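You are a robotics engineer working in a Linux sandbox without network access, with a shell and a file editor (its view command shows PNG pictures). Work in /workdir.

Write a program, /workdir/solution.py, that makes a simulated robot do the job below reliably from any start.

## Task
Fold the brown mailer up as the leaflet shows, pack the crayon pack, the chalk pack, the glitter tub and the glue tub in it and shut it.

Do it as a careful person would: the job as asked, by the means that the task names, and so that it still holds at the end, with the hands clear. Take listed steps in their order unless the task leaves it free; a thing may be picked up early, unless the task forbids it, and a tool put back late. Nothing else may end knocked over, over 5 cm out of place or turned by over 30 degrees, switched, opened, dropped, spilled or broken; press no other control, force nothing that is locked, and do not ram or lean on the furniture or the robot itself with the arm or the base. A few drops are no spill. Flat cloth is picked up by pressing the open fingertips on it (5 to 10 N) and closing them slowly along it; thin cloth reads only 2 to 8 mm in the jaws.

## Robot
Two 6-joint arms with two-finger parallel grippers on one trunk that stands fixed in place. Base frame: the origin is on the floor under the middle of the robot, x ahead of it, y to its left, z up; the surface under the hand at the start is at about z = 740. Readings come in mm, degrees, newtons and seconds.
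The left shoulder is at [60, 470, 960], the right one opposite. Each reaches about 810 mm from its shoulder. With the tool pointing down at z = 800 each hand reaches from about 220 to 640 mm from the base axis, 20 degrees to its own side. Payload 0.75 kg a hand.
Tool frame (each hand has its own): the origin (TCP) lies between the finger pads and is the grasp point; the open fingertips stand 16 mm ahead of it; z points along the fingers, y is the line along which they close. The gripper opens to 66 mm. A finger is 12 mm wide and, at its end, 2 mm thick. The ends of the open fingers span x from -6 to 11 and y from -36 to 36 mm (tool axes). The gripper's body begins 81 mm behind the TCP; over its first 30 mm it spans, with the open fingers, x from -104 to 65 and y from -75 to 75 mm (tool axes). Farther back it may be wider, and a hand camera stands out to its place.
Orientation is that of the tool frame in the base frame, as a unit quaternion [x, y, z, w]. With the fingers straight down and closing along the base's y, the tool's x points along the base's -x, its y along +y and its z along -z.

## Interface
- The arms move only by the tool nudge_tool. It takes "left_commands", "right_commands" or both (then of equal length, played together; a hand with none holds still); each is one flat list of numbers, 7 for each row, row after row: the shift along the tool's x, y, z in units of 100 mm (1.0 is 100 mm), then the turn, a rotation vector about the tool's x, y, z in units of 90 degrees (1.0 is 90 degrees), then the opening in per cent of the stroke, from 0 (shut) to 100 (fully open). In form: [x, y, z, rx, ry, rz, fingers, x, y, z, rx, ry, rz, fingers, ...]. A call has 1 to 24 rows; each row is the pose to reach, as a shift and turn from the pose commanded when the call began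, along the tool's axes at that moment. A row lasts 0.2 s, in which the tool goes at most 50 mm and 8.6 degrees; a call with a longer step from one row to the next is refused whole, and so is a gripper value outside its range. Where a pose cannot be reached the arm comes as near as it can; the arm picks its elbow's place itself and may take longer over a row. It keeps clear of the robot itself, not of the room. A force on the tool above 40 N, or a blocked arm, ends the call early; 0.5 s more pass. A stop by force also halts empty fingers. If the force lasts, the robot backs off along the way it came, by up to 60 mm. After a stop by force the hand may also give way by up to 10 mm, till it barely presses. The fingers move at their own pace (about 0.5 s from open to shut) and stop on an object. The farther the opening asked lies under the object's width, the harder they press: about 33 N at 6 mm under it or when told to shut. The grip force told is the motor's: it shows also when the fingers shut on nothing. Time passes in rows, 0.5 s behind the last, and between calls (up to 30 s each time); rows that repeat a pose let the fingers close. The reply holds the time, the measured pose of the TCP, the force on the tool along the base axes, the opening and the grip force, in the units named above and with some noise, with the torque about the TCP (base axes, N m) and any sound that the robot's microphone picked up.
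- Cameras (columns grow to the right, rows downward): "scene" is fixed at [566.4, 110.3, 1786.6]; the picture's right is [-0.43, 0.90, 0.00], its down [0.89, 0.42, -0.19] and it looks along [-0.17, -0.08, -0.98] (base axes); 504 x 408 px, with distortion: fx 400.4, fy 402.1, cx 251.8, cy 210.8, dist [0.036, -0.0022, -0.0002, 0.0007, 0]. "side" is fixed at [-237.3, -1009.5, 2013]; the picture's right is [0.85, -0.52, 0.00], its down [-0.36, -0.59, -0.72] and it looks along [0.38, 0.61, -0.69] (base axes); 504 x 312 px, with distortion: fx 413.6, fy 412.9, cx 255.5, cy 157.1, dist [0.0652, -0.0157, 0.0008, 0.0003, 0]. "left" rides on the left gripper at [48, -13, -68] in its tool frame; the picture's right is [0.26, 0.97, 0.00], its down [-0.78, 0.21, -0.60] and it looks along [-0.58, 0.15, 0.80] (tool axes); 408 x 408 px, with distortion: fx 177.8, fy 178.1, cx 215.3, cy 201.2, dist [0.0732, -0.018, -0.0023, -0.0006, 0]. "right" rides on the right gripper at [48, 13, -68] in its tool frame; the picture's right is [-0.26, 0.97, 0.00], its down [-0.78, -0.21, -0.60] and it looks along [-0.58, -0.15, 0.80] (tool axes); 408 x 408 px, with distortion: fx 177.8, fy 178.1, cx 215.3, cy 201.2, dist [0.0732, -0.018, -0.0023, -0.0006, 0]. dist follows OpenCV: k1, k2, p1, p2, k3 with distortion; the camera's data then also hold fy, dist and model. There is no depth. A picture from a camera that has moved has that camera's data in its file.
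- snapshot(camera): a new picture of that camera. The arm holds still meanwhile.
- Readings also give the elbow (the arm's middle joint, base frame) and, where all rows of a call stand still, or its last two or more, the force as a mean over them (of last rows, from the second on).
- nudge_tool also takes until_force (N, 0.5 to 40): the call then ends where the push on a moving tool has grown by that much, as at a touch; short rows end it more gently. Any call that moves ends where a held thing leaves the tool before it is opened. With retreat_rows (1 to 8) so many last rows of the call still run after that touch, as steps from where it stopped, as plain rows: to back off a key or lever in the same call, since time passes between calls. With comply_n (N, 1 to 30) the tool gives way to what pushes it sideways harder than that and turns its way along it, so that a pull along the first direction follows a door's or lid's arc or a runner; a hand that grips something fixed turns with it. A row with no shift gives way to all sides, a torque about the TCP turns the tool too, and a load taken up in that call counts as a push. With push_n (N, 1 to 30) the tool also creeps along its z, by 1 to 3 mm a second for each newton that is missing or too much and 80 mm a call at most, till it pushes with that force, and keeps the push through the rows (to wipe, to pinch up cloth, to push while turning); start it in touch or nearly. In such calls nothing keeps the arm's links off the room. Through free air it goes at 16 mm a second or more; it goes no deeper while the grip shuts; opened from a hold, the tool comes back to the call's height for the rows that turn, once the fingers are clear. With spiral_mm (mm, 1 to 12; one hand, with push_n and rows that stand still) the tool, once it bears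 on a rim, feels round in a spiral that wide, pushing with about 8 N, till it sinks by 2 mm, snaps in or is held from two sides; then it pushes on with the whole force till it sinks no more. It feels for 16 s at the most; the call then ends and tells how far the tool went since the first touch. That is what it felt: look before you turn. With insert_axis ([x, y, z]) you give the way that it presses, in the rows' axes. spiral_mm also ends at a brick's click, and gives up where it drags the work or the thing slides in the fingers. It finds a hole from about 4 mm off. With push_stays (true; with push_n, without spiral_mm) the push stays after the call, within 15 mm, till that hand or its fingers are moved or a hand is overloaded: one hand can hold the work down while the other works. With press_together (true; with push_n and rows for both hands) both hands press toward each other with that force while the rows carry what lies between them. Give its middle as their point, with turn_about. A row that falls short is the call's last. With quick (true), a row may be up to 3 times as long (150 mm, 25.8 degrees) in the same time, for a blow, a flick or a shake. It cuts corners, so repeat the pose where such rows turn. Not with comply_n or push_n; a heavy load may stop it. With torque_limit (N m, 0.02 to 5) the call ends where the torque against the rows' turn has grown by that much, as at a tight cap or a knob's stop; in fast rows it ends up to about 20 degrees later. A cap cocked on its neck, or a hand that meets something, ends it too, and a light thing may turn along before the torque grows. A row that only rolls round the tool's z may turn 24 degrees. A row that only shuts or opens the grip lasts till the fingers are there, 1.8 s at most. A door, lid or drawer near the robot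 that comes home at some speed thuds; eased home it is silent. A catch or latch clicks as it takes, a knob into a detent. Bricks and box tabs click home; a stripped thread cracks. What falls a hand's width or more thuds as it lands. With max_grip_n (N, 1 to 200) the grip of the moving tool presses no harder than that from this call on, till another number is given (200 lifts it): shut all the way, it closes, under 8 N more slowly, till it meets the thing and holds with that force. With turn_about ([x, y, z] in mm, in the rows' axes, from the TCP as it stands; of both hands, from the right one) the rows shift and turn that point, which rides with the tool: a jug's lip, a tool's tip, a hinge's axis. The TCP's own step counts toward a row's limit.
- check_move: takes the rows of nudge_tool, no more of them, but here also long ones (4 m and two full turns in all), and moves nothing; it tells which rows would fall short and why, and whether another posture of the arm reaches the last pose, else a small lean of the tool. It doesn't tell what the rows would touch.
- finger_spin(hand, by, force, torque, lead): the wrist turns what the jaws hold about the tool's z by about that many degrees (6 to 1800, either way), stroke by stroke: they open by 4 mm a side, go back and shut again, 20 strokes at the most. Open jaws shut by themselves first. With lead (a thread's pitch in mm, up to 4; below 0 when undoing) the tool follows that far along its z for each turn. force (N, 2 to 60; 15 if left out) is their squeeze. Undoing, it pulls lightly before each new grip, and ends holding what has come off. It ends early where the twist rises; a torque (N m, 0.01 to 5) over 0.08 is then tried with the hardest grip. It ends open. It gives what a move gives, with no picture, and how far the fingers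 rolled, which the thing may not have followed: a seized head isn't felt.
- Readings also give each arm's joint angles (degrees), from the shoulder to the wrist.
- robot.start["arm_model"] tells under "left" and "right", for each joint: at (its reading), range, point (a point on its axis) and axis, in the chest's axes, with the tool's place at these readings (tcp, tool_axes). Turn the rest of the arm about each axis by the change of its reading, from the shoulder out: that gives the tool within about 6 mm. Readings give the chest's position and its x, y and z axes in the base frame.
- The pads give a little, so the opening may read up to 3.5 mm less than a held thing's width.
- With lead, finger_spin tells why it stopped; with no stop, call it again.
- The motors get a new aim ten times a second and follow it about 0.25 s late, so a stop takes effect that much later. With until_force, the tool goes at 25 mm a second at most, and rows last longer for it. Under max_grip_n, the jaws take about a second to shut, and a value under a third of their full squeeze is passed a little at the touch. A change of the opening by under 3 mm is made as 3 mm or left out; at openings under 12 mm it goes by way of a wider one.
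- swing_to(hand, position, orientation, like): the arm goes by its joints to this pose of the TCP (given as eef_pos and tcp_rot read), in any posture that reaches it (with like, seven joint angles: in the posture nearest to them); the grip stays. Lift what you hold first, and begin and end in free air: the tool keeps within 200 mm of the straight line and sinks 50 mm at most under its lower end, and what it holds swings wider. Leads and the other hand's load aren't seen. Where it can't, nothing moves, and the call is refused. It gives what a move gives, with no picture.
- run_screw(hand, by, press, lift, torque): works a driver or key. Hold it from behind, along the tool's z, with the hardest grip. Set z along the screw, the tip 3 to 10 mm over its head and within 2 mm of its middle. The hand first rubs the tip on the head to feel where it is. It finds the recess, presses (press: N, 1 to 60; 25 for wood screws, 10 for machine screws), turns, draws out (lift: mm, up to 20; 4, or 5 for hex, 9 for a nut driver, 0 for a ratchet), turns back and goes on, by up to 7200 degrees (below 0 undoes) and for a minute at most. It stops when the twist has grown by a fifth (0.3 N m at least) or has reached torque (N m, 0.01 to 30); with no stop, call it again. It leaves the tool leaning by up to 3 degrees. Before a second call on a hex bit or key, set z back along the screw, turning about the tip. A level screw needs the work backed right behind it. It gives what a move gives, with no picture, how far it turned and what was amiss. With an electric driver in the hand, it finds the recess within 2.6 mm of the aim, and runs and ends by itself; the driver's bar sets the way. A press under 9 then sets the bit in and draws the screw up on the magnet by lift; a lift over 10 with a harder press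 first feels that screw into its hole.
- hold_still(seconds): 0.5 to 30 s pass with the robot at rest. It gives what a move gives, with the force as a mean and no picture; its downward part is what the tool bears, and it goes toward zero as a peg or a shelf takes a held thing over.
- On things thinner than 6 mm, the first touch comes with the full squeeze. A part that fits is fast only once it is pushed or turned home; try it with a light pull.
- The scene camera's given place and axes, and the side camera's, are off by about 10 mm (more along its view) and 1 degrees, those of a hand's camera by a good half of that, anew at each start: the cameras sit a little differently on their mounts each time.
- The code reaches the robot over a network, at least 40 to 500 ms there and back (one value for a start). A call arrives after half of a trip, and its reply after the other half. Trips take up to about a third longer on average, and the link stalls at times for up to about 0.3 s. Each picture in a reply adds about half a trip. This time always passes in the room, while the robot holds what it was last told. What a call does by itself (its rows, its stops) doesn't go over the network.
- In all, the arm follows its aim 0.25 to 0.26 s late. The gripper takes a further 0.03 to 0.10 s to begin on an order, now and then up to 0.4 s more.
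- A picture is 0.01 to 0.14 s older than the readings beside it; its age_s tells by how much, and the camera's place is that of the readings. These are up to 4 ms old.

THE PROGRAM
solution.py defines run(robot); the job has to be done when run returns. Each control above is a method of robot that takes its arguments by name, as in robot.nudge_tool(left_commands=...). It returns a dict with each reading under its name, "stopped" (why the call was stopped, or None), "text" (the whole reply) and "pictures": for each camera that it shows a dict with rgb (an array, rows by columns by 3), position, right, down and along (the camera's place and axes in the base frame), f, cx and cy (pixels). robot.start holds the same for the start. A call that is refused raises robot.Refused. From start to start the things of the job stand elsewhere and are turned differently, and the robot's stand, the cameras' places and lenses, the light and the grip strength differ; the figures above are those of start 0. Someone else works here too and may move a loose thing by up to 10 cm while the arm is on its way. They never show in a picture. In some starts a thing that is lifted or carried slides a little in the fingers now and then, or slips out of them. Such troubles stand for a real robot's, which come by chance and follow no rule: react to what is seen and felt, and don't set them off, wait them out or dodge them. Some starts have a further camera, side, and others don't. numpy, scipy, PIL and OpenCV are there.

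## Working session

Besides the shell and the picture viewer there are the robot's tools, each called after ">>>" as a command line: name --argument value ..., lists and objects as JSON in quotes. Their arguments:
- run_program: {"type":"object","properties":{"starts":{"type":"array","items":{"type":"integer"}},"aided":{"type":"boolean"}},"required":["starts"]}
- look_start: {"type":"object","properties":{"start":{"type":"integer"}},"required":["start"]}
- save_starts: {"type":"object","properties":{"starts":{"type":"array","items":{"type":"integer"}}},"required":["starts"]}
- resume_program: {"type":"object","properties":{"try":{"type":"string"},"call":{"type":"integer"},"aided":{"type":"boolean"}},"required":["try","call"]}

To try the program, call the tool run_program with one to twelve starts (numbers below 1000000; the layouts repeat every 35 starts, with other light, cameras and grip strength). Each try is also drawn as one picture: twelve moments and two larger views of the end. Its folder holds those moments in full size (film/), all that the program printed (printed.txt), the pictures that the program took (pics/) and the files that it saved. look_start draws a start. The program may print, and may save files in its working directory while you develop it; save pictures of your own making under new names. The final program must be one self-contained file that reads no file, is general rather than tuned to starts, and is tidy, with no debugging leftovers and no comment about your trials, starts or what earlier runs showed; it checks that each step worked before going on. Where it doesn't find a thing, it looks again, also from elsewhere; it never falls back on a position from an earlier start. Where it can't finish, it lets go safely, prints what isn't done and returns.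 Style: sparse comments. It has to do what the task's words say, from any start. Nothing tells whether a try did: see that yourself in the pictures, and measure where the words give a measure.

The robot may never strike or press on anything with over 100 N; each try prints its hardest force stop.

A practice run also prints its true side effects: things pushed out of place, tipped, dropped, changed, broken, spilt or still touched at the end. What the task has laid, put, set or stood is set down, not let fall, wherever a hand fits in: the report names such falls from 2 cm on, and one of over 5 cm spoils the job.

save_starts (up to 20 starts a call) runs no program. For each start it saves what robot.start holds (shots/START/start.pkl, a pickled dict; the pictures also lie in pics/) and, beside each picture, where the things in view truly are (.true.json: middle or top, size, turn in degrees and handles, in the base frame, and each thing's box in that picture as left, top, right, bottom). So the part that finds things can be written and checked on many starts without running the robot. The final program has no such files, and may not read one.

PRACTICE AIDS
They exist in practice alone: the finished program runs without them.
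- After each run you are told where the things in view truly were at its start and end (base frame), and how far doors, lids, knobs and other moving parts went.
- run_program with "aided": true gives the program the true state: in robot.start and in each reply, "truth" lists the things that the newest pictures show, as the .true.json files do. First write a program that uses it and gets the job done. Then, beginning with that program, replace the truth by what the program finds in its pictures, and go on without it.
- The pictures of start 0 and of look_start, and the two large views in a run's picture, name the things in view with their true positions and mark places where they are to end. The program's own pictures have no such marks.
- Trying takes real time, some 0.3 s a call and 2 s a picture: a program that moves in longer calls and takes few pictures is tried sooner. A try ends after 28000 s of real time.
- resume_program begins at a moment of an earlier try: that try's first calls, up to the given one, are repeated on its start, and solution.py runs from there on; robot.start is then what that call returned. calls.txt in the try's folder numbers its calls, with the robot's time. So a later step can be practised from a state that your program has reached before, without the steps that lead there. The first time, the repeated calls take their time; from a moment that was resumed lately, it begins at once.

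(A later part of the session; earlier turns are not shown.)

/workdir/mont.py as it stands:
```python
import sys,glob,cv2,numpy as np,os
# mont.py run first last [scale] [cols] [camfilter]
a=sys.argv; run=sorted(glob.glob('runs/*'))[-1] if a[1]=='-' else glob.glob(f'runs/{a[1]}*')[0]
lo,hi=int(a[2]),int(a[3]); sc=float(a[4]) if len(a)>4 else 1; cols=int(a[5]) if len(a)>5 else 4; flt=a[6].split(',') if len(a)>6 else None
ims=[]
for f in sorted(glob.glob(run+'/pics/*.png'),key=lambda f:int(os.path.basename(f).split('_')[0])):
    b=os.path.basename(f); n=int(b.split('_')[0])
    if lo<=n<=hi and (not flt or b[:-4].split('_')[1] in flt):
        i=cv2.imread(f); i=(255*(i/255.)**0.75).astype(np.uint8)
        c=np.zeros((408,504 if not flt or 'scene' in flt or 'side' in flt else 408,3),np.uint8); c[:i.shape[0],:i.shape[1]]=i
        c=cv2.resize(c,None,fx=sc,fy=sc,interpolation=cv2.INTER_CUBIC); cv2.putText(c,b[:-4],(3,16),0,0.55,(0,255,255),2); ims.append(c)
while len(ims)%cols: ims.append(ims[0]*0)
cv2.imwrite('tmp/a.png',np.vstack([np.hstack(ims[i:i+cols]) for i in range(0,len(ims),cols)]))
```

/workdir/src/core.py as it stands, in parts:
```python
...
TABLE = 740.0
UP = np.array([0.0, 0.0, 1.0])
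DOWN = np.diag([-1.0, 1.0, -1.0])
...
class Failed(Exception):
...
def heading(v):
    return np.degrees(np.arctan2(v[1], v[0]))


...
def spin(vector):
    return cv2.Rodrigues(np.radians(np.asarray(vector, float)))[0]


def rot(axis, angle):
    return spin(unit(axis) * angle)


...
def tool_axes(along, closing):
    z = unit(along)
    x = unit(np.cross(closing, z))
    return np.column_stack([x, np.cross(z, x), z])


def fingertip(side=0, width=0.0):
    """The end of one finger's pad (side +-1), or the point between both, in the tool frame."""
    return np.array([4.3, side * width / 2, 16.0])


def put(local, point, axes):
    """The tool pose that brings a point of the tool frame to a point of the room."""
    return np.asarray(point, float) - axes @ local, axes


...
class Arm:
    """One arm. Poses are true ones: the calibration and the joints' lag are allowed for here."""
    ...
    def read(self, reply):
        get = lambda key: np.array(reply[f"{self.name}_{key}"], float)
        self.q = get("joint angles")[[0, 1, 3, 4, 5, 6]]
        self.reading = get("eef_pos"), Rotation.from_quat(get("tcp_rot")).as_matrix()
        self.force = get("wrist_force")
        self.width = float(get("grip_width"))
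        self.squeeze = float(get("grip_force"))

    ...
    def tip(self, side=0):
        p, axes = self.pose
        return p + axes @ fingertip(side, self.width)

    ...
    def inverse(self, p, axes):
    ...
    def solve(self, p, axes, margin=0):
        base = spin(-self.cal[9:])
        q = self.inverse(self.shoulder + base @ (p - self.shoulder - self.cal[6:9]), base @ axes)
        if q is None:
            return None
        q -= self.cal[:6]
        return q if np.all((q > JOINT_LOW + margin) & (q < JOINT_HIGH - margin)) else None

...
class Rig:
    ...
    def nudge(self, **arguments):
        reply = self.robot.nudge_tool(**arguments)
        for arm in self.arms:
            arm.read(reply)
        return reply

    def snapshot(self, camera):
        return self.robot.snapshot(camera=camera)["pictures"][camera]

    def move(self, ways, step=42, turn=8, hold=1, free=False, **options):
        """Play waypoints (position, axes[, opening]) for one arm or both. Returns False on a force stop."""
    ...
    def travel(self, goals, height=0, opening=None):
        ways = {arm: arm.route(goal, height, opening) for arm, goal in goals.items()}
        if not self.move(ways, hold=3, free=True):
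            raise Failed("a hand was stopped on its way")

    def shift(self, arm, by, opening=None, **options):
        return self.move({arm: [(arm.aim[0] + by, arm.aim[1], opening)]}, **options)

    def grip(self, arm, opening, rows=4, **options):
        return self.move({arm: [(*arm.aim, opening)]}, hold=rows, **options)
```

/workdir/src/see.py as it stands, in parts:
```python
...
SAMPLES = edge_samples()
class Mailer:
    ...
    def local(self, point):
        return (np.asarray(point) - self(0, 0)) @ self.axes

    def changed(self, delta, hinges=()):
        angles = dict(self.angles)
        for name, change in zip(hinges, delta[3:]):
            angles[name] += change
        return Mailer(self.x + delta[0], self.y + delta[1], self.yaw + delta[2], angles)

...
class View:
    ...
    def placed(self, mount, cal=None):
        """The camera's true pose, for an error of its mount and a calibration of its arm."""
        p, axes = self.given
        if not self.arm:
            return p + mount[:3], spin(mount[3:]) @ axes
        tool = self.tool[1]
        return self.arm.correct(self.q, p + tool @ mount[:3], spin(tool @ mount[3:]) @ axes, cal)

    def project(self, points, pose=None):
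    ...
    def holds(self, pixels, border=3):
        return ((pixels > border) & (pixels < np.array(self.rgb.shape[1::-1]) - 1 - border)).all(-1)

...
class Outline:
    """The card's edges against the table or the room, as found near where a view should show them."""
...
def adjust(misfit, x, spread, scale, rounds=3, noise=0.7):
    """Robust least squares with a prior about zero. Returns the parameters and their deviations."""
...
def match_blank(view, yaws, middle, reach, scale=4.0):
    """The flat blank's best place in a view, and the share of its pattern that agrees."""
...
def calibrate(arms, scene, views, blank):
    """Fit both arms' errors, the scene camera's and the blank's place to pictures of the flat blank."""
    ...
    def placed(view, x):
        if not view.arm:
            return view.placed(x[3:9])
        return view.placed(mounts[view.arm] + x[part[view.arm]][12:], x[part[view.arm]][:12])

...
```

View /workdir/start0/pics/000_scene.png

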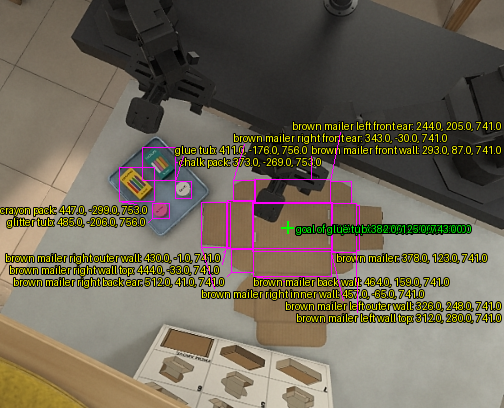

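```bash
cd /workdir; sed -n 60,200p lib0.py; tail -5 runs/018_start0/calls.txt; python3 -c "
import json
d=json.load(open('shots/27/pics/000_scene.true.json'))
for t in d['things']: print(t)
print([k for k in d])"
```

```text
                h.p,h.R,h.g=v[min(i+24,n)-1]
            s.log.append(dict(n=s.n,kw=kw,t=r['clock'],stopped=r['stopped'],rows={h.name:v[i:i+24] for h,v in rows.items()},**{h.name:(h.p,h.R,h.g,h.mp,h.mR,h.q,h.f,h.w) for h in (s.L,s.R)}))
            if r['stopped']:
                for h in rows: h.p,h.R=h.mp.copy(),h.mR.copy()
                return r
        return r
    def go(s,h,p=None,R=None,g=None,**kw):
        return s.move({h:[(p,R,g)]},**kw)
    def check(s,h,way):
        flat=[]
        for p,R in way: flat+=list(h.R.T@(p-h.p)/100)+list(Rot.from_matrix(h.R.T@R).as_rotvec()/(np.pi/2))+[h.g]
        s.n+=1
        return s.robot.check_move(**{h.name+'_commands':[float(x) for x in flat]})['text']
    def save(s): pickle.dump(s.log,open('log.pkl','wb'))
    def snap(s,c):
        r=s.take(s.robot.snapshot(camera=c))
        s.log.append(dict(n=s.n,cam=c,pic=r['pictures'][c],truth=r.get('truth'),**{h.name:(h.p,h.R,h.g,h.mp,h.mR,h.q,h.f,h.w) for h in (s.L,s.R)}))
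        return r['pictures'][c]
    def show(s,h,tag=''):
        print(s.n,tag,h.name,'cmd',h.p,'err',h.mp-h.p,'rot',np.degrees(Rot.from_matrix(h.mR@h.R.T).as_rotvec()),'f',h.f,'w',h.w,'q',h.q)
    def angles(s):
        print(s.n,' '.join(''.join(w[0] for w in k[13:].split())+'=%d'%t['now'] for k,t in s.truth.items() if 'now' in t and abs(t['now'])>0.5), s.truth['brown mailer']['centre'],s.truth['brown mailer']['yaw'],s.truth['brown mailer']['tilt'])
def ik(name,p,R):
    sg=-1 if name=='left' else 1
    z=R[:,2]; d=np.asarray(p)-199.7*z-np.array([60,-sg*470,960.])
    psi=np.arctan2(d[1],d[0]); r=np.hypot(d[0],d[1]); D=np.linalg.norm(d)
    if D>605: return None
    a=np.arccos((305.9**2+D*D-300**2)/(2*305.9*D)); e=np.arccos((300**2+D*D-305.9**2)/(2*300*D))
    t=np.arctan2(r,d[2]); q2=np.degrees(t-a)-11.3; phi=t+e
    n=np.array([-np.sin(psi),np.cos(psi),0]); f=np.array([np.cos(psi)*np.sin(phi),np.sin(psi)*np.sin(phi),np.cos(phi)])
    ax=unit(np.cross(f,z)); sang=lambda u,v,w: np.degrees(np.arctan2(np.cross(u,v)@w,u@v))
    return np.array([sg*np.degrees(psi),q2,np.degrees(phi)-q2,sang(n,ax,sg*f),sang(f,z,ax),sang(ax,R[:,1],sg*z)])
class Box:
    def __init__(s,c,yaw):
        s.c=np.array([c[0],c[1],740.]); s.R=rot(Z,yaw); s.u,s.v=s.R[:,0],s.R[:,1]
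    def __call__(s,u,v,w=0): return s.c+s.R@np.array([u,v,w],float)
    def d(s,u,v,w=0): return s.R@np.array([u,v,w],float)
    def inv(s,p): return s.R.T@(p-s.c)
def truebox(b):
    t=b.truth['brown mailer']; return Box(t['centre'],t['yaw'])
def at(pt,R,tip): return np.asarray(pt)-R@np.asarray(tip,float)
TIP=np.array([2.5,0,16.])
def fk(name,q):
    sg=-1 if name=='left' else 1
    psi=np.radians(sg*q[0]); rad=np.array([np.cos(psi),np.sin(psi),0]); n=np.array([-rad[1],rad[0],0])
    a=np.radians(q[1]+11.3); phi=np.radians(q[1]+q[2])
    f=rad*np.sin(phi)+Z*np.cos(phi)
    w=np.array([60,-sg*470,960.])+305.9*(rad*np.sin(a)+Z*np.cos(a))+300*f
    ax=rot(sg*f,q[3])@n; z=rot(ax,q[4])@f; y=rot(sg*z,q[5])@ax
    return w+199.7*z,np.column_stack([np.cross(y,z),y,z])
def qok(q): return q is not None and -100<q[1]<68 and 15<q[2]<172 and abs(q[3])<165 and 12<q[4]<122 and abs(q[5])<168
def jway(h,p,R,n=None):
    q0,q1=ik(h.name,h.p,h.R),ik(h.name,p,R)
    n=n or max(2,int(np.abs(q1-q0).max()/4))
    return [fk(h.name,q0+(q1-q0)*i/n) for i in range(1,n)]+[(p,R)]
def lean(h,p,deg):
    d=np.asarray(p)-[60,470 if h.name=='left' else -470,0]; d[2]=0
    return unit(-Z*np.cos(np.radians(deg))+unit(d)*np.sin(np.radians(deg)))
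def run(robot):
    b=Bot(robot)
    try: go(b)
    finally: b.save()
SH={'left':np.array([60,470,960.]),'right':np.array([60,-470,960.])}
DOWN=frame(-Z,y=[0,1,0])
def polar(name,p,R):
    z=R[:,2]; d=p-199.7*z-SH[name]; psi=np.degrees(np.arctan2(d[1],d[0]))
    Q=rot(Z,-psi)@R; ax=np.cross(-Z,Q[:,2]); s=np.linalg.norm(ax)
    t=ax/max(s,1e-9)*np.arctan2(s,-Q[2,2]); T=Rot.from_rotvec(-t).as_matrix()@Q@DOWN.T
    return np.array([psi,np.hypot(d[0],d[1]),p[2],t[0],t[1],np.degrees(np.arctan2(T[1,0],T[0,0]))])
def unpolar(name,c):
    R=rot(Z,c[0])@Rot.from_rotvec([c[3],c[4],0]).as_matrix()@rot(Z,c[5])@DOWN
    zw=c[2]-199.7*R[2,2]-960; r=min(c[1],np.sqrt(max(596**2-zw**2,1)))
    return SH[name]+rot(Z,c[0])@[r,0,zw]+199.7*R[:,2],R
def route(h,p,R,high=0,g=None):
    a,e=polar(h.name,h.p,h.R),polar(h.name,p,R); a2,e2=a.copy(),e.copy(); a2[2]=max(a[2],high); e2[2]=max(e[2],high)
    out=[]
    for c0,c1 in ((a,a2),(a2,e2),(e2,e)):
        (p0,R0),(p1,R1)=unpolar(h.name,c0),unpolar(h.name,c1)
        n=int(np.ceil(max(np.linalg.norm(p1-p0)/35,(abs(c1[5]-c0[5]+c1[0]-c0[0])+np.degrees(np.linalg.norm(c1[3:5]-c0[3:5])))/7)-1e-6))
        out+=[(*unpolar(h.name,c0+(c1-c0)*i/n),g) for i in range(1,n+1)]
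    return out[:-1]+[(p,R,g)]
87 195.4 s nudge_tool
88 195.8 s snapshot
89 201.7 s nudge_tool
90 203.2 s nudge_tool
91 203.5 s snapshot
{'name': 'brown mailer', 'centre': [369.0, 146.0, 741.0], 'size': [206.0, 123.0, 3.0], 'yaw': -89.0, 'tilt': 0, 'foot_top_z': [740.0, 743.0], 'box': [190, 232, 258, 326]}
{'name': 'crayon pack', 'centre': [561.0, -310.0, 753.0], 'size': [44.0, 82.0, 18.0], 'yaw': -171.0, 'tilt': 0, 'foot_top_z': [744.0, 762.0], 'box': [244, 81, 270, 115]}
{'name': 'brown mailer inside', 'top': [373.0, 146.0, 743.0], 'size': [162.0, 96.0], 'yaw': -89.0}
{'name': 'chalk pack', 'centre': [481.0, -317.0, 753.0], 'size': [44.0, 82.0, 18.0], 'yaw': -176.0, 'tilt': 0, 'foot_top_z': [744.0, 762.0], 'box': [269, 93, 297, 127]}
{'name': 'glitter tub', 'centre': [551.0, -210.0, 756.0], 'size': [38.0, 38.0, 25.0], 'yaw': -174.0, 'tilt': 0, 'foot_top_z': [744.0, 769.0], 'box': [234, 121, 248, 137]}
{'name': 'glue tub', 'centre': [472.0, -218.0, 756.0], 'size': [38.0, 38.0, 25.0], 'yaw': -174.0, 'tilt': 0, 'foot_top_z': [744.0, 769.0], 'box': [261, 133, 275, 149]}
{'name': 'brown mailer right outer wall', 'centre': [371.0, 11.0, 741.0], 'moves': 'turns', 'axis': [-1.0, -0.02, 0.0], 'pivot': [371.0, 43.0, 741.0], 'now': 0.0, 'shut_open': [90.0, 0.0], 'box': [230, 211, 249, 238]}
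{'name': 'brown mailer right wall top', 'centre': [372.0, -23.0, 741.0], 'moves': 'turns', 'axis': [-1.0, -0.02, 0.0], 'pivot': [372.0, -20.0, 741.0], 'now': 0.0, 'shut_open': [90.0, 0.0], 'box': [243, 210, 254, 216]}
{'name': 'brown mailer right front ear', 'centre': [280.0, 17.0, 741.0], 'handles': [[284.0, -5.0, 741.0]], 'moves': 'turns', 'axis': [-1.0, -0.02, 0.0], 'pivot': [277.0, 45.0, 741.0], 'now': -0.0, 'shut_open': [90.0, 0.0], 'box': [281, 239, 295, 261]}
{'name': 'brown mailer right inner wall', 'centre': [373.0, -58.0, 741.0], 'handles': [[373.0, -81.0, 741.0]], 'moves': 'turns', 'axis': [-1.0, -0.02, 0.0], 'pivot': [372.0, -27.0, 741.0], 'now': 0.0, 'shut_open': [90.0, 0.0], 'box': [244, 191, 293, 218]}
{'name': 'brown mailer right back ear', 'centre': [463.0, 21.0, 741.0], 'handles': [[459.0, -1.0, 741.0]], 'moves': 'turns', 'axis': [-1.0, -0.02, 0.0], 'pivot': [464.0, 48.0, 741.0], 'now': 0.0, 'shut_open': [90.0, 0.0], 'box': [210, 221, 231, 232]}
{'name': 'brown mailer front wall', 'centre': [276.0, 145.0, 741.0], 'moves': 'turns', 'axis': [-0.02, 1.0, 0.0], 'pivot': [307.0, 145.0, 741.0], 'now': 0.0, 'shut_open': [90.0, 0.0], 'box': [231, 279, 260, 337]}
{'name': 'brown mailer back wall', 'centre': [462.0, 148.0, 741.0], 'moves': 'turns', 'axis': [0.02, -1.0, 0.0], 'pivot': [430.0, 148.0, 741.0], 'now': -0.0, 'shut_open': [90.0, 0.0], 'box': [169, 221, 229, 300]}
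{'name': 'brown mailer right lid wing', 'centre': [556.0, 34.0, 741.0], 'handles': [[570.0, 12.0, 741.0]], 'moves': 'turns', 'axis': [-1.0, -0.02, 0.0], 'pivot': [553.0, 58.0, 741.0], 'now': 0.0, 'shut_open': [90.0, 0.0], 'box': [172, 189, 208, 223]}
{'name': 'brown mailer lid', 'centre': [553.0, 150.0, 741.0], 'moves': 'turns', 'axis': [0.02, -1.0, 0.0], 'pivot': [493.0, 149.0, 741.0], 'now': -0.0, 'shut_open': [90.0, 0.0], 'box': [132, 202, 208, 286]}
{'name': 'brown mailer left outer wall', 'centre': [366.0, 281.0, 741.0], 'moves': 'turns', 'axis': [1.0, 0.02, 0.0], 'pivot': [367.0, 250.0, 741.0], 'now': 0.0, 'shut_open': [90.0, 0.0], 'box': [176, 302, 231, 349]}
['time_s', 'things']
```

```bash
cd /workdir; cat exp.py; python3 mont.py 018_start0 0 6 1 2 scene,side
```

```text
def go(b):
    L,R=b.L,b.R; B=truebox(b)
    rng=np.random.default_rng(int(B.c[0]))
    park={L:np.array([250,600,1000.]),R:np.array([250,-600,1000.])}
    b.move({h:route(h,park[h],DOWN) for h in (L,R)},hold=2,step=45,turn=8.4); b.snap('scene')
    for h in (L,R):
        k=0; tries=0
        while k<14 and tries<20000:
            tries+=1
            az=rng.uniform(-180,180); tilt=rng.uniform(0,45)
            RR=rot([np.cos(np.radians(az)),np.sin(np.radians(az)),0],tilt)@rot(Z,rng.uniform(-180,180))@DOWN
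            p=B(rng.uniform(-240,240),rng.uniform(-130,200),rng.uniform(50,130) if k%2 else rng.uniform(130,260))
            q=ik(h.name,p,RR)
            if not qok(q) or (p-200*RR[:,2])[0]<240 or not 290<p[0]<520 or abs(q[5])>150 or abs(q[3])>90: continue
            cam=p+RR@[48,0,-68]; d=RR@[-0.2,0,1]; hit=B.inv(cam+d*(743-cam[2])/d[2])
            if abs(hit[0])>150 or not -90<hit[1]<200: continue
            b.move({h:route(h,p,RR,880,100)},hold=2,step=45,turn=8.4)
            b.snap(h.name); k+=1
            if k%5==0:
                b.go(h,h.p+[3,3,12],hold=2); b.snap(h.name)
        for g in (60,30,0): b.go(h,g=g,hold=3); b.snap(h.name)
        b.move({h:route(h,park[h],DOWN,900,100)},step=45,turn=8.4)
    b.snap('scene')
```

View /workdir/tmp/a.png

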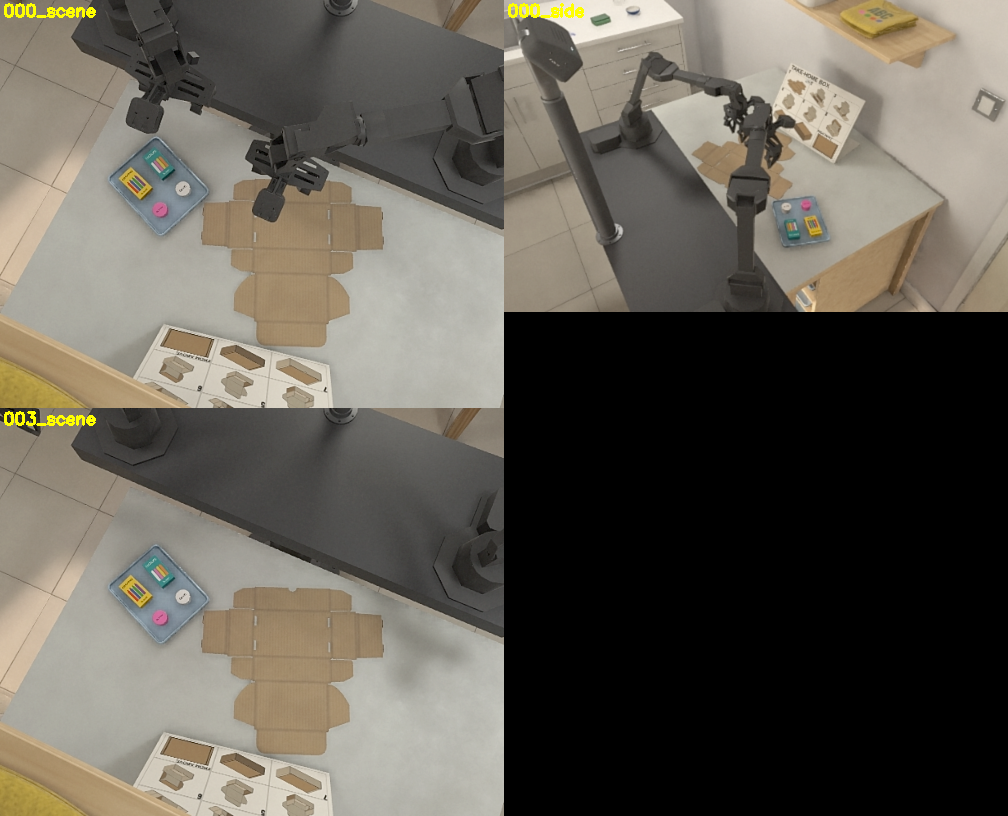

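```bash
cd /workdir; cat > src/task.py <<'E'


# ---------------------------------------------------------------- the job

CLEAR = 1010.0


class Job(Rig):
    def __init__(self, robot):
        super().__init__(robot)
        self.box = None
        self.scene_mount = np.zeros(6)

    def park(self, *arms, height=CLEAR):
        self.travel({arm: (np.array([250, -600.0 * arm.sign, CLEAR]), DOWN) for arm in arms}, height, 100)

    def look(self, arm=None):
        view = View(self.snapshot(arm.name if arm else "scene"), arm)
        view.pose = view.placed(arm.mount, arm.cal) if arm else view.placed(self.scene_mount)
        return view

    def survey_poses(self, arm, blank):
        """Hand poses of many orientations, each where its camera shows the most of the blank."""
        start = View(self.robot.start["pictures"][arm.name])
        p, axes = Arm(arm.name, self.robot.start).reading
        eye, look = axes.T @ (start.given[0] - p), axes.T @ start.given[1]
        edges = blank(0, 0) + SAMPLES[:, 1:3] @ blank.axes.T[:2]
        for twist, outward, sideways, height in ((0, 5, 0, 170), (-55, 30, 20, 110), (-105, 15, -10, 120),
                                                 (0, 40, -15, 90), (55, 10, -25, 110), (105, 30, 10, 120)):
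            best = 0, None
            for x in range(290, 521, 38):
                for y in np.arange(-300, 201, 50) + blank.y:
                    p = np.array([x, y, TABLE + height])
                    axes = rot(UP, heading(p - arm.shoulder)) @ spin([sideways, -outward, 0]) @ rot(UP, twist) @ DOWN
                    if arm.solve(p, axes, 8) is None or (p - 120 * axes[:, 2])[0] < 250:
                        continue
                    pose = p + axes @ eye, axes @ look
                    seen = start.holds(start.project(edges, pose), 40) & ((edges - pose[0]) @ pose[1][:, 2] > 0)
                    score = seen @ (1 / np.linalg.norm(edges - pose[0], axis=1))
                    if score > best[0]:
                        best = score, (p, axes)
            if best[1]:
                yield best[1]

    def survey(self):
        self.park(*self.arms)
        scene = self.look()
        blank, score = match_blank(scene, np.arange(-180, 180, 4), (350, 150), 400)
        if score < 0.5:
            raise Failed("the flat mailer is not to be seen")
        views = {arm: [] for arm in self.arms}
        for arm in self.arms:
            for pose in list(self.survey_poses(arm, blank)):
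                self.travel({arm: pose}, TABLE + 120)
                views[arm].append(self.look(arm))
            self.park(arm, height=0)
        self.scene_mount, self.box = calibrate(self.arms, scene, [v for p in zip(*views.values()) for v in p], blank)
        for arm in self.arms:
            arm.aim = arm.pose
E
cat > src/dev.py <<'E'


# ================================================================ DEV
import pickle, glob, os, time, traceback
np.set_printoptions(precision=1, suppress=True, linewidth=170)
SHORT = lambda k: ''.join(w[0] for w in k[13:].split())


class Spy:
    def __init__(s, robot):
        s.robot, s.start, s.Refused, s.n, s.last = robot, robot.start, robot.Refused, 0, robot.start
        s.truth = {t['name']: t for t in robot.start.get('truth', [])}
        s.fresh = set(s.truth); s.log = []

    def __getattr__(s, name):
        def call(**kw):
            r = getattr(s.robot, name)(**kw)
            s.n += 1
            if 'left_eef_pos' in r: s.last = r
            if name == 'snapshot':
                s.truth.update({t['name']: t for t in r.get('truth', [])}); s.fresh |= {t['name'] for t in r.get('truth', [])}
            else: s.fresh = set()
            if r.get('stopped'): print('STOP', s.n, r['stopped'][:110])
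            for line in r['text'].split('\n'):
                if not line.startswith(('clock', 'left_', 'right_', 'chest', 'left joints', 'right joints', 'taken', 'stopped in', 'stops so far', 'every row')):
                    print('  TXT', s.n, line[:200])
            return r
        return call


def freeze(x):
    if isinstance(x, Mailer): return ('Mailer', x.x, x.y, x.yaw, x.angles)
    return x


def thaw(x):
    if isinstance(x, tuple) and len(x) and isinstance(x[0], str) and x[0] == 'Mailer': return Mailer(*x[1:])
    return x


def ckpt(job, tag):
    """Call right after a nudge (snapshots in between are fine)."""
    spy = job.robot
    job.nudge(left_commands=[0] * 6 + [float(job.left.opening)])
    st = dict(job={k: freeze(v) for k, v in vars(job).items() if k not in ('robot', 'left', 'right', 'arms')},
              arms=[dict(vars(a)) for a in job.arms], n=spy.n, tag=tag, start=spy.start if spy.n0 == 0 else spy.first, truth=spy.truth)
    pickle.dump(st, open('ck_%09.2f_%d.pkl' % (spy.last['clock'], sum(spy.last['left_eef_pos'])), 'wb'))
    print('CKPT', tag, 'call', spy.n, 't %.0f' % spy.last['clock'])


def restore(robot):
    spy = Spy(robot); spy.n0 = 0
    job = Job(spy)
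    if robot.start['clock'] < 1: return job, None
    near = lambda f: abs(float(os.path.basename(f).split('_')[1]) - robot.start['clock'])
    files = [f for f in sorted(glob.glob('/workdir/runs/*/ck_*.pkl'))[::-1] if near(f) < 3]
    sts = [pickle.load(open(f, 'rb')) for f in files]
    gap = lambda st: sum(np.abs(d['reading'][0] - a.reading[0]).sum() for d, a in zip(st['arms'], job.arms))
    st = min(sts, key=gap)
    print('resumed', st['tag'], 'gap %.1f' % gap(st))
    vars(job).update({k: thaw(v) for k, v in st['job'].items()})
    for a, d in zip(job.arms, st['arms']):
        vars(a).update(d); a.read(robot.start)
    spy.n = spy.n0 = st['n']; spy.first = spy.start = st['start']; spy.truth = {**st['truth'], **spy.truth}
    return job, st['tag']


def truth(job, *cams, tag=''):
    spy = job.robot
    for c in cams or ('scene',): job.snapshot(c)
    if not spy.truth: return
    t = spy.truth['brown mailer']
    print(spy.n, tag, ' '.join(SHORT(k) + '=%.0f' % v['now'] for k, v in spy.truth.items() if k in spy.fresh and 'now' in v and abs(v['now']) > 0.5),
          '|', t['centre'], t['yaw'], t['tilt'])


def show(job, arm, tag='', side=0):
    p, axes = arm.pose
    print(job.robot.n, tag, arm.name[0], 'tip', job.box.local(arm.tip(side)), 'err', (p - arm.aim[0]) @ job.box.axes, 'f', arm.force @ job.box.axes, 'w', arm.width)


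def run(robot):
    job, tag = restore(robot)
    try:
        experiment(job, tag)
    except Exception:
        print(traceback.format_exc()[-900:])
E
cat > mk.sh <<'E'
#!/bin/bash
# mk.sh exp.py : dev build
cd /workdir; cat src/core.py src/see.py src/task.py src/dev.py ${1:-exp.py} > solution.py; python3 -c "import ast;ast.parse(open('/workdir/solution.py').read())"
E
chmod +x mk.sh; mkdir -p old; cp exp.py old/exp018.py; cat > exp.py <<'E'
def experiment(job, tag):
    job.survey()
    b = job.box
    print('box', b.x, b.y, b.yaw, job.scene_mount)
    for a in job.arms: print(a.cal, a.mount, a.lag.T.round(2).tolist())
    ckpt(job, 'survey')
E
./mk.sh
```

```text
(no output)
```

>>> run_program --starts '[27]' --aided true

```text
start 27: the program ran to its end; ended at 82 s after 33 calls; force stops 0; side effects: none; picture: runs/019_start27/film.png
truly, at the start (base frame, mm): brown mailer middle [369.0, 146.0, 741.0], turned -89.0 degrees; crayon pack middle [561.0, -310.0, 753.0], turned -171.0 degrees; brown mailer inside top [373.0, 146.0, 743.0], turned -89.0 degrees; chalk pack middle [481.0, -317.0, 753.0], turned -176.0 degrees; glitter tub middle [551.0, -210.0, 756.0], turned -174.0 degrees; glue tub middle [472.0, -218.0, 756.0], turned -174.0 degrees; brown mailer right outer wall middle [371.0, 11.0, 741.0], turned to 0.0 degrees (shut 90.0, open 0.0); brown mailer right wall top middle [372.0, -23.0, 741.0], turned to 0.0 degrees (shut 90.0, open 0.0); brown mailer right front ear middle [280.0, 17.0, 741.0], turned to -0.0 degrees (shut 90.0, open 0.0); brown mailer right inner wall middle [373.0, -58.0, 741.0], turned to 0.0 degrees (shut 90.0, open 0.0); brown mailer right back ear middle [463.0, 21.0, 741.0], turned to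 0.0 degrees (shut 90.0, open 0.0); brown mailer front wall middle [276.0, 145.0, 741.0], turned to 0.0 degrees (shut 90.0, open 0.0); brown mailer back wall middle [462.0, 148.0, 741.0], turned to -0.0 degrees (shut 90.0, open 0.0); brown mailer right lid wing middle [556.0, 34.0, 741.0], turned to 0.0 degrees (shut 90.0, open 0.0); brown mailer lid middle [553.0, 150.0, 741.0], turned to -0.0 degrees (shut 90.0, open 0.0); brown mailer left outer wall middle [366.0, 281.0, 741.0], turned to 0.0 degrees (shut 90.0, open 0.0)
truly, at the end (base frame, mm): brown mailer middle [369.0, 146.0, 741.0], turned -89.0 degrees; crayon pack middle [561.0, -310.0, 753.0], turned -171.0 degrees; brown mailer inside top [373.0, 146.0, 743.0], turned -89.0 degrees; chalk pack middle [481.0, -317.0, 753.0], turned -176.0 degrees; glitter tub middle [551.0, -210.0, 756.0], turned -174.0 degrees; glue tub middle [472.0, -218.0, 756.0], turned -174.0 degrees; brown mailer left inner wall middle [365.0, 350.0, 741.0], turned to 0.0 degrees (shut 90.0, open 0.0); brown mailer left wall top middle [366.0, 316.0, 741.0], turned to 0.0 degrees (shut 90.0, open 0.0); brown mailer left front ear middle [275.0, 272.0, 741.0], turned to -0.0 degrees (shut 90.0, open 0.0); brown mailer left outer wall middle [366.0, 281.0, 741.0], turned to 0.0 degrees (shut 90.0, open 0.0)
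truly, parts that move: brown mailer right outer wall turns from 90 (shut) to 0 (open) degrees: 0 at the start, 0 to 0 on the way, 0 at the end; brown mailer right wall top turns from 90 (shut) to 0 (open) degrees: 0 at the start, 0 to 0 on the way, 0 at the end; brown mailer right front ear turns from 90 (shut) to 0 (open) degrees: -0 at the start, -0 to -0 on the way, -0 at the end; brown mailer right inner wall turns from 90 (shut) to 0 (open) degrees: 0 at the start, 0 to 0 on the way, 0 at the end; brown mailer right back ear turns from 90 (shut) to 0 (open) degrees: 0 at the start, 0 to 0 on the way, 0 at the end; brown mailer front wall turns from 90 (shut) to 0 (open) degrees: 0 at the start, 0 to 0 on the way, 0 at the end; brown mailer back wall turns from 90 (shut) to 0 (open) degrees: -0 at the start, -0 to -0 on the way, -0 at the end; brown mailer right lid wing turns from 90 (shut) to 0 (open) degrees: 0 at the start, 0 to 0 on the way, 0 at the end
box 371.1171278288433 149.4833395782532 -88.71106359100409 [ 6.6  9.2 -9.1 -0.2  0.6  0.4]
[-0.4  0.6  0.6  0.2 -1.5  0.  -1.2  0.1  0.6 -0.1 -0.8  0. ] [ 2.   1.  -4.2 -0.3 -0.3  0. ] [[0.09, 0.76, 0.23, 0.08, 0.09, 0.08], [-0.69, 0.08, 0.54, 1.21, -0.41, -0.98]]
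[-1.9  0.  -0.   6.7 -1.2 -0.2  0.2 -1.5  2.6  0.3  0.1 -0. ] [-2.9 -2.8 -0.2 -0.3 -0.3  0.1] [[0.1, 0.5, 0.12, 0.12, 0.08, 0.14], [-0.62, 0.05, 0.13, 0.76, 0.08, -0.94]]
CKPT survey call 33 t 82
```

```bash
cd /workdir; python3 - <<'E'
s=open('src/core.py').read()
s=s.replace('''    def snapshot(self, camera):''','''    def anchor(self, arm):
        """Nudges are relative to the last command: make that a known pose again. Needs free air."""
        p, axes = arm.sent
        q = arm.q
        reply = self.robot.swing_to(hand=arm.name, position=p.tolist(), like=[*q[:2], 0.0, *q[2:]],
                                    orientation=Rotation.from_matrix(axes).as_quat().tolist())
        arm.read(reply)

    def snapshot(self, camera):''')
open('src/core.py','w').write(s)
s=open('src/task.py').read()
s=s.replace('''    def survey(self):
''','''    def survey(self):
        for arm in self.arms:
            self.anchor(arm)
''')
open('src/task.py','w').write(s)
E
cat > exp.py <<'E'
def experiment(job, tag):
    old = Arm.learn_lag
    def spy(s, travel):
        print(s.name[0], (s.inverse(*s.reading) - s.inverse(*s.sent)).round(2).tolist(), s.drag.round(0), s.pose[0] - s.aim[0])
        old(s, travel)
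    Arm.learn_lag = spy
    job.survey()
    b = job.box
    print('box', b.x, b.y, b.yaw, job.scene_mount)
    for a in job.arms: print(a.cal, a.mount, a.lag.T.round(2).tolist())
    ckpt(job, 'survey')
E
./mk.sh
```

```text
(no output)
```

>>> run_program --starts '[27]' --aided true

```text
start 27: the program ran to its end; ended at 84 s after 35 calls; force stops 0; side effects: none; picture: runs/020_start27/film.png
truly, at the start (base frame, mm): brown mailer middle [369.0, 146.0, 741.0], turned -89.0 degrees; crayon pack middle [561.0, -310.0, 753.0], turned -171.0 degrees; brown mailer inside top [373.0, 146.0, 743.0], turned -89.0 degrees; chalk pack middle [481.0, -317.0, 753.0], turned -176.0 degrees; glitter tub middle [551.0, -210.0, 756.0], turned -174.0 degrees; glue tub middle [472.0, -218.0, 756.0], turned -174.0 degrees; brown mailer right outer wall middle [371.0, 11.0, 741.0], turned to 0.0 degrees (shut 90.0, open 0.0); brown mailer right wall top middle [372.0, -23.0, 741.0], turned to 0.0 degrees (shut 90.0, open 0.0); brown mailer right front ear middle [280.0, 17.0, 741.0], turned to -0.0 degrees (shut 90.0, open 0.0); brown mailer right inner wall middle [373.0, -58.0, 741.0], turned to 0.0 degrees (shut 90.0, open 0.0); brown mailer right back ear middle [463.0, 21.0, 741.0], turned to 0.0 degrees (shut 90.0, open 0.0); brown mailer front wall middle [276.0, 145.0, 741.0], turned to 0.0 degrees (shut 90.0, open 0.0); brown mailer back wall middle [462.0, 148.0, 741.0], turned to -0.0 degrees (shut 90.0, open 0.0); brown mailer right lid wing middle [556.0, 34.0, 741.0], turned to 0.0 degrees (shut 90.0, open 0.0); brown mailer lid middle [553.0, 150.0, 741.0], turned to -0.0 degrees (shut 90.0, open 0.0); brown mailer left outer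 wall middle [366.0, 281.0, 741.0], turned to 0.0 degrees (shut 90.0, open 0.0)
truly, at the end (base frame, mm): brown mailer middle [369.0, 146.0, 741.0], turned -89.0 degrees; crayon pack middle [561.0, -310.0, 753.0], turned -171.0 degrees; brown mailer inside top [373.0, 146.0, 743.0], turned -89.0 degrees; chalk pack middle [481.0, -317.0, 753.0], turned -176.0 degrees; glitter tub middle [551.0, -210.0, 756.0], turned -174.0 degrees; glue tub middle [472.0, -218.0, 756.0], turned -174.0 degrees; brown mailer left inner wall middle [365.0, 350.0, 741.0], turned to 0.0 degrees (shut 90.0, open 0.0); brown mailer left wall top middle [366.0, 316.0, 741.0], turned to 0.0 degrees (shut 90.0, open 0.0); brown mailer left front ear middle [275.0, 272.0, 741.0], turned to -0.0 degrees (shut 90.0, open 0.0); brown mailer left outer wall middle [366.0, 281.0, 741.0], turned to 0.0 degrees (shut 90.0, open 0.0)
truly, parts that move: brown mailer right outer wall turns from 90 (shut) to 0 (open) degrees: 0 at the start, 0 to 0 on the way, 0 at the end; brown mailer right wall top turns from 90 (shut) to 0 (open) degrees: 0 at the start, 0 to 0 on the way, 0 at the end; brown mailer right front ear turns from 90 (shut) to 0 (open) degrees: -0 at the start, -0 to -0 on the way, -0 at the end; brown mailer right inner wall turns from 90 (shut) to 0 (open) degrees: 0 at the start, 0 to 0 on the way, 0 at the end; brown mailer right back ear turns from 90 (shut) to 0 (open) degrees: 0 at the start, 0 to 0 on the way, 0 at the end; brown mailer front wall turns from 90 (shut) to 0 (open) degrees: 0 at the start, 0 to 0 on the way, 0 at the end; brown mailer back wall turns from 90 (shut) to 0 (open) degrees: -0 at the start, -0 to -0 on the way, -0 at the end; brown mailer right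 lid wing turns from 90 (shut) to 0 (open) degrees: 0 at the start, 0 to 0 on the way, 0 at the end
l [0.22, 0.97, 0.32, -0.2, -0.54, 0.04] [-1. -1.  1. -1.  1. -1.] [-1.4 -0.3 -5.1]
r [0.17, 0.6, 0.28, -0.04, 0.17, 0.27] [-1. -1.  1.  1. -1. -1.] [-2.4  2.2 -3.4]
l [-0.4, 0.09, 0.38, 0.08, 0.67, -0.27] [ 1.  1. -1. -1. -1.  1.] [1.4 0.8 0.8]
l [-0.27, -0.02, -0.0, 0.44, -0.04, -0.6] [ 1.  1.  1. -1. -1.  1.] [-2.3 -1.3 -1.2]
l [0.26, 0.45, 0.32, -0.04, -0.06, 0.04] [-1.  1. -1.  1.  1. -1.] [-0.8 -2.  -2.5]
l [-0.27, 0.14, -0.17, -0.48, -0.23, 0.07] [ 0.  1.  1.  1.  1. -1.] [1.  1.7 0.8]
l [0.03, -0.12, 0.47, -0.22, -0.1, 0.4] [ 1.  1.  1.  1. -1. -1.] [-4.4 -0.1 -0.5]
l [-0.23, 0.15, 0.81, 0.51, 0.2, -0.51] [ 1.  1. -1. -1. -1.  1.] [ 0.7  1.9 -2.4]
l [0.45, 0.73, 0.18, -0.41, -0.48, 0.57] [-1. -1.  1.  1.  1. -1.] [1.2 1.3 2.9]
r [0.03, 0.72, 0.4, -0.06, 0.23, 0.03] [ 1.  1. -1.  1.  1.  1.] [ -0.5   0.4 -10.3]
r [0.25, 0.44, -0.05, -0.14, 0.24, 0.29] [-1.  1.  1.  1. -1. -1.] [ 0.2 -0.1  1.4]
r [-0.18, 0.7, 0.39, 0.48, 0.14, -0.5] [ 1.  1. -1. -1.  1.  1.] [ 1.  -0.7 -1.9]
r [0.14, 0.15, 0.09, 0.3, 0.16, -0.3] [-1.  1.  1. -1. -1.  1.] [-0.8  0.4  3.3]
r [-0.16, 0.49, 0.25, 0.28, 0.14, -0.14] [ 1.  1.  1. -0. -1.  1.] [ 0.1 -1.4 -3.7]
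r [-0.06, 1.92, 0.22, -0.37, 0.02, 0.42] [-1. -1.  1.  1. -1. -1.] [ 0.7 -2.6 -8.1]
r [-0.32, 0.53, 0.09, 0.0, -0.02, -0.38] [-1. -1.  1. -1.  1.  1.] [-1.4  0.   6. ]
box 371.22427503830727 149.67575178014638 -88.73290582171623 [ 6.9  8.2 -9.2 -0.2  0.6  0.4]
[-0.5  0.6  0.6  0.1 -1.4 -0.  -1.3  0.1  0.4 -0.1 -0.7  0. ] [ 2.2  1.1 -4.1 -0.3 -0.3  0. ] [[0.11, 0.49, 0.25, 0.12, 0.11, 0.12], [0.31, 0.27, 0.44, -0.25, -0.34, 0.39]]
[-1.9  0.1 -0.1  6.6 -1.2 -0.1  0.3 -1.3  2.7  0.3  0.1 -0. ] [-2.7 -2.8 -0.7 -0.3 -0.3  0. ] [[0.11, 0.49, 0.25, 0.12, 0.09, 0.12], [-0.4, 0.14, 0.35, -0.12, 0.06, -0.22]]
CKPT survey call 35 t 84
```

```bash
cd /workdir; python3 - <<'E'
s=open('src/core.py').read()
s=s.replace('''    def shift(self, arm, by''','''    def settle(self, arm, tolerance=0.8, tries=3):
        goal = arm.aim
        for _ in range(tries):
            if np.linalg.norm(arm.pose[0] - goal[0]) < tolerance:
                break
            arm.aim = arm.pose
            self.move({arm: [goal]}, hold=2, free=True)

    def shift(self, arm, by''')
open('src/core.py','w').write(s)
s=open('src/task.py').read()
s+='''
    def refit(self, views, hinges=(), reaches=(8, 4, 3), spread=(4, 4, 1.5), bend=15):
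        """Move the mailer's model onto its outline in the views."""
        x = np.zeros(3 + len(hinges))
        for reach in reaches:
            outlines = [Outline(view, self.box.changed(x, hinges), reach) for view in views]

            def misfit(x):
                frames = self.box.changed(x, hinges).frames()
                return np.concatenate([o.misfit(frames, o.view.pose) for o in outlines])

            x, deviation = adjust(misfit, x, np.r_[spread, [bend] * len(hinges)], reach / 4)
        self.box = self.box.changed(x, hinges)
        return x, deviation, (np.abs(misfit(x)) < 1).sum(), sum(o.expected.sum() for o in outlines)
'''
open('src/task.py','w').write(s)
E
cat > exp.py <<'E'
def experiment(job, tag):
    L, R = job.arms; b = job.box
    def pose(tilt, v, w, width, u=0):
        axes = rot(b.u, -tilt) @ tool_axes(-UP, b.v)
        return put(fingertip(1, width + 2), b(u, v, w), axes)
    vin = -124 - 2.0 + 67
    job.travel({L: pose(-2.6, vin, 14, 66)}, TABLE + 60, 100)
    show(job, L, 'above', 1); job.settle(L); show(job, L, 'settled', 1)
    print(job.refit([job.look(L)])); b = job.box
    job.move({L: [pose(-2.6, vin, 7, 66)]}, step=3, hold=2, free=True); show(job, L, 'low', 1); job.settle(L); show(job, L, 'low', 1)
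    job.move({L: [pose(-2.6, vin, -1, 66)]}, step=2, hold=2); show(job, L, 'press', 1); show(job, L, 'press', -1)
    truth(job, 'left')
    job.grip(L, 50, rows=8, max_grip_n=4); show(job, L, 'closed', 1)
    truth(job, 'left')
    w = L.width
    for t in (10, 25, 45):
        job.move({L: [pose(t, vin - (66 - w) / 2, -2, w)]}, step=4, turn=3, hold=1); show(job, L, 'tilt%d' % t, 1)
        truth(job, 'left', 'scene')
    job.grip(L, 100, max_grip_n=200)
    job.shift(L, UP * 30, hold=2)
    truth(job, 'left', 'scene')
E
./mk.sh
```

```text
(no output)
```

>>> resume_program --try "020_start27" --call 35 --aided true

```text
start 27: the program ran to its end; ended at 119 s after 25 calls; force stops 0; side effects: none; picture: runs/021_start27/film.png
truly, at the start (base frame, mm): brown mailer middle [369.0, 146.0, 741.0], turned -89.0 degrees; crayon pack middle [561.0, -310.0, 753.0], turned -171.0 degrees; brown mailer inside top [373.0, 146.0, 743.0], turned -89.0 degrees; chalk pack middle [481.0, -317.0, 753.0], turned -176.0 degrees; glitter tub middle [551.0, -210.0, 756.0], turned -174.0 degrees; glue tub middle [472.0, -218.0, 756.0], turned -174.0 degrees; brown mailer right outer wall middle [371.0, 11.0, 741.0], turned to 0.0 degrees (shut 90.0, open 0.0); brown mailer right wall top middle [372.0, -23.0, 741.0], turned to 0.0 degrees (shut 90.0, open 0.0); brown mailer right front ear middle [280.0, 17.0, 741.0], turned to -0.0 degrees (shut 90.0, open 0.0); brown mailer right inner wall middle [373.0, -58.0, 741.0], turned to 0.0 degrees (shut 90.0, open 0.0); brown mailer right back ear middle [463.0, 21.0, 741.0], turned to 0.0 degrees (shut 90.0, open 0.0); brown mailer front wall middle [276.0, 145.0, 741.0], turned to 0.0 degrees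 (shut 90.0, open 0.0); brown mailer back wall middle [462.0, 148.0, 741.0], turned to -0.0 degrees (shut 90.0, open 0.0); brown mailer right lid wing middle [556.0, 34.0, 741.0], turned to 0.0 degrees (shut 90.0, open 0.0); brown mailer lid middle [553.0, 150.0, 741.0], turned to -0.0 degrees (shut 90.0, open 0.0); brown mailer left outer wall middle [366.0, 281.0, 741.0], turned to 0.0 degrees (shut 90.0, open 0.0)
truly, at the end (base frame, mm): brown mailer middle [365.0, 145.0, 742.0], turned -89.0 degrees; crayon pack middle [561.0, -310.0, 753.0], turned -171.0 degrees; brown mailer inside top [369.0, 145.0, 743.0], turned -89.0 degrees; chalk pack middle [481.0, -317.0, 753.0], turned -176.0 degrees; glitter tub middle [551.0, -210.0, 756.0], turned -174.0 degrees; glue tub middle [472.0, -218.0, 756.0], turned -174.0 degrees; brown mailer front wall middle [272.0, 143.0, 742.0], turned to 0.1 degrees (shut 90.0, open 0.0); brown mailer right front ear middle [276.0, 15.0, 742.0], turned to 0.0 degrees (shut 90.0, open 0.0); brown mailer left front ear middle [270.0, 270.0, 742.0], turned to 0.0 degrees (shut 90.0, open 0.0); brown mailer right outer wall middle [368.0, 10.0, 742.0], turned to 0.1 degrees (shut 90.0, open 0.0); brown mailer left outer wall middle [362.0, 280.0, 742.0], turned to 0.1 degrees (shut 90.0, open 0.0); brown mailer back wall middle [458.0, 147.0, 742.0], turned to -0.0 degrees (shut 90.0, open 0.0); brown mailer right wall top middle [369.0, -25.0, 742.0], turned to 0.0 degrees (shut 90.0, open 0.0); brown mailer left wall top middle [361.0, 315.0, 742.0], turned to 0.0 degrees (shut 90.0, open 0.0); brown mailer right back ear middle [460.0, 20.0, 742.0], turned to 0.0 degrees (shut 90.0, open 0.0); brown mailer left back ear middle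 [454.0, 275.0, 742.0], turned to 0.0 degrees (shut 90.0, open 0.0)
truly, parts that move: brown mailer right outer wall turns from 90 (shut) to 0 (open) degrees: 0 at the start, 0 to 0.1 on the way, 0.1 at the end; brown mailer right wall top turns from 90 (shut) to 0 (open) degrees: 0 at the start, 0 to 0 on the way, 0 at the end; brown mailer right front ear turns from 90 (shut) to 0 (open) degrees: -0 at the start, -0 to -0 on the way, 0 at the end; brown mailer right inner wall turns from 90 (shut) to 0 (open) degrees: 0 at the start, 0 to 0 on the way, 0 at the end; brown mailer right back ear turns from 90 (shut) to 0 (open) degrees: 0 at the start, 0 to 0 on the way, 0 at the end; brown mailer front wall turns from 90 (shut) to 0 (open) degrees: 0 at the start, 0 to 0.1 on the way, 0.1 at the end; brown mailer back wall turns from 90 (shut) to 0 (open) degrees: -0 at the start, -0 to -0 on the way, -0 at the end; brown mailer right lid wing turns from 90 (shut) to 0 (open) degrees: 0 at the start, 0 to 0 on the way, 0 at the end
resumed survey gap 0.6
36 above l tip [ -2.5 -61.   11.1] err [-2.4 -1.  -2.6] f [1.4 1.6 4.8] w 66.1
39 settled l tip [  0.3 -59.8  13. ] err [ 0.2  0.1 -1. ] f [ 5.9  5.1 -8.2] w 66.1
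(array([ 0.5, -2.2,  0. ]), array([0.1, 0.3, 0.1]), np.int64(61), np.int64(111))
41 low l tip [ -1.1 -60.1   7. ] err [-1.1 -0.2  0.1] f [-7.1 -3.9  4.6] w 66.1
43 low l tip [ -0.3 -59.4   7.1] err [0.  0.5 0.1] f [-7.8 -4.6  3.4] w 66.1
44 press l tip [  1.2 -58.9   2.6] err [1.  1.  3.6] f [-10.6  -6.1  14.6] w 66.1
44 press l tip [   0.7 -124.9   -0.4] err [1.  1.  3.6] f [-10.6  -6.1  14.6] w 66.1
45   | [369.0, 146.0, 741.0] -89.0 0
46 closed l tip [  2.3 -63.5   2.1] err [ 1.9 -0.8  3.4] f [-11.1  -7.   16.1] w 60.5
47   | [368.0, 146.0, 742.0] -89.0 0
48 tilt10 l tip [  2.9 -68.7   2.5] err [2.6 5.2 2.3] f [-6.3 -4.3  5.3] w 37.4
50   | [363.0, 146.0, 742.0] -89.0 0
51 tilt25 l tip [  0.6 -73.9   3.4] err [ 0.4  0.6 -0.5] f [-7.7 -8.1  3.2] w 34.4
53   | [362.0, 146.0, 742.0] -89.0 0
54 tilt45 l tip [  0.  -70.2   7.8] err [ 0.   1.5 -0.1] f [-4.2 -5.5  3.3] w 34.4
56   | [362.0, 146.0, 742.0] -89.0 0
60   | [365.0, 145.0, 742.0] -89.0 0
```

```bash
cd /workdir; ls runs/021_start27/pics; python3 mont.py 021 0 100 0.9 4 left
```

```text
053_left.json
053_left.png
059_left.json
059_left.png
062_left.json
062_left.png
064_left.json
064_left.png
065_scene.json
065_scene.png
067_left.json
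067_left.png
068_scene.json
068_scene.png
070_left.json
070_left.png
071_scene.json
071_scene.png
074_left.json
074_left.png
075_scene.json
075_scene.png
```

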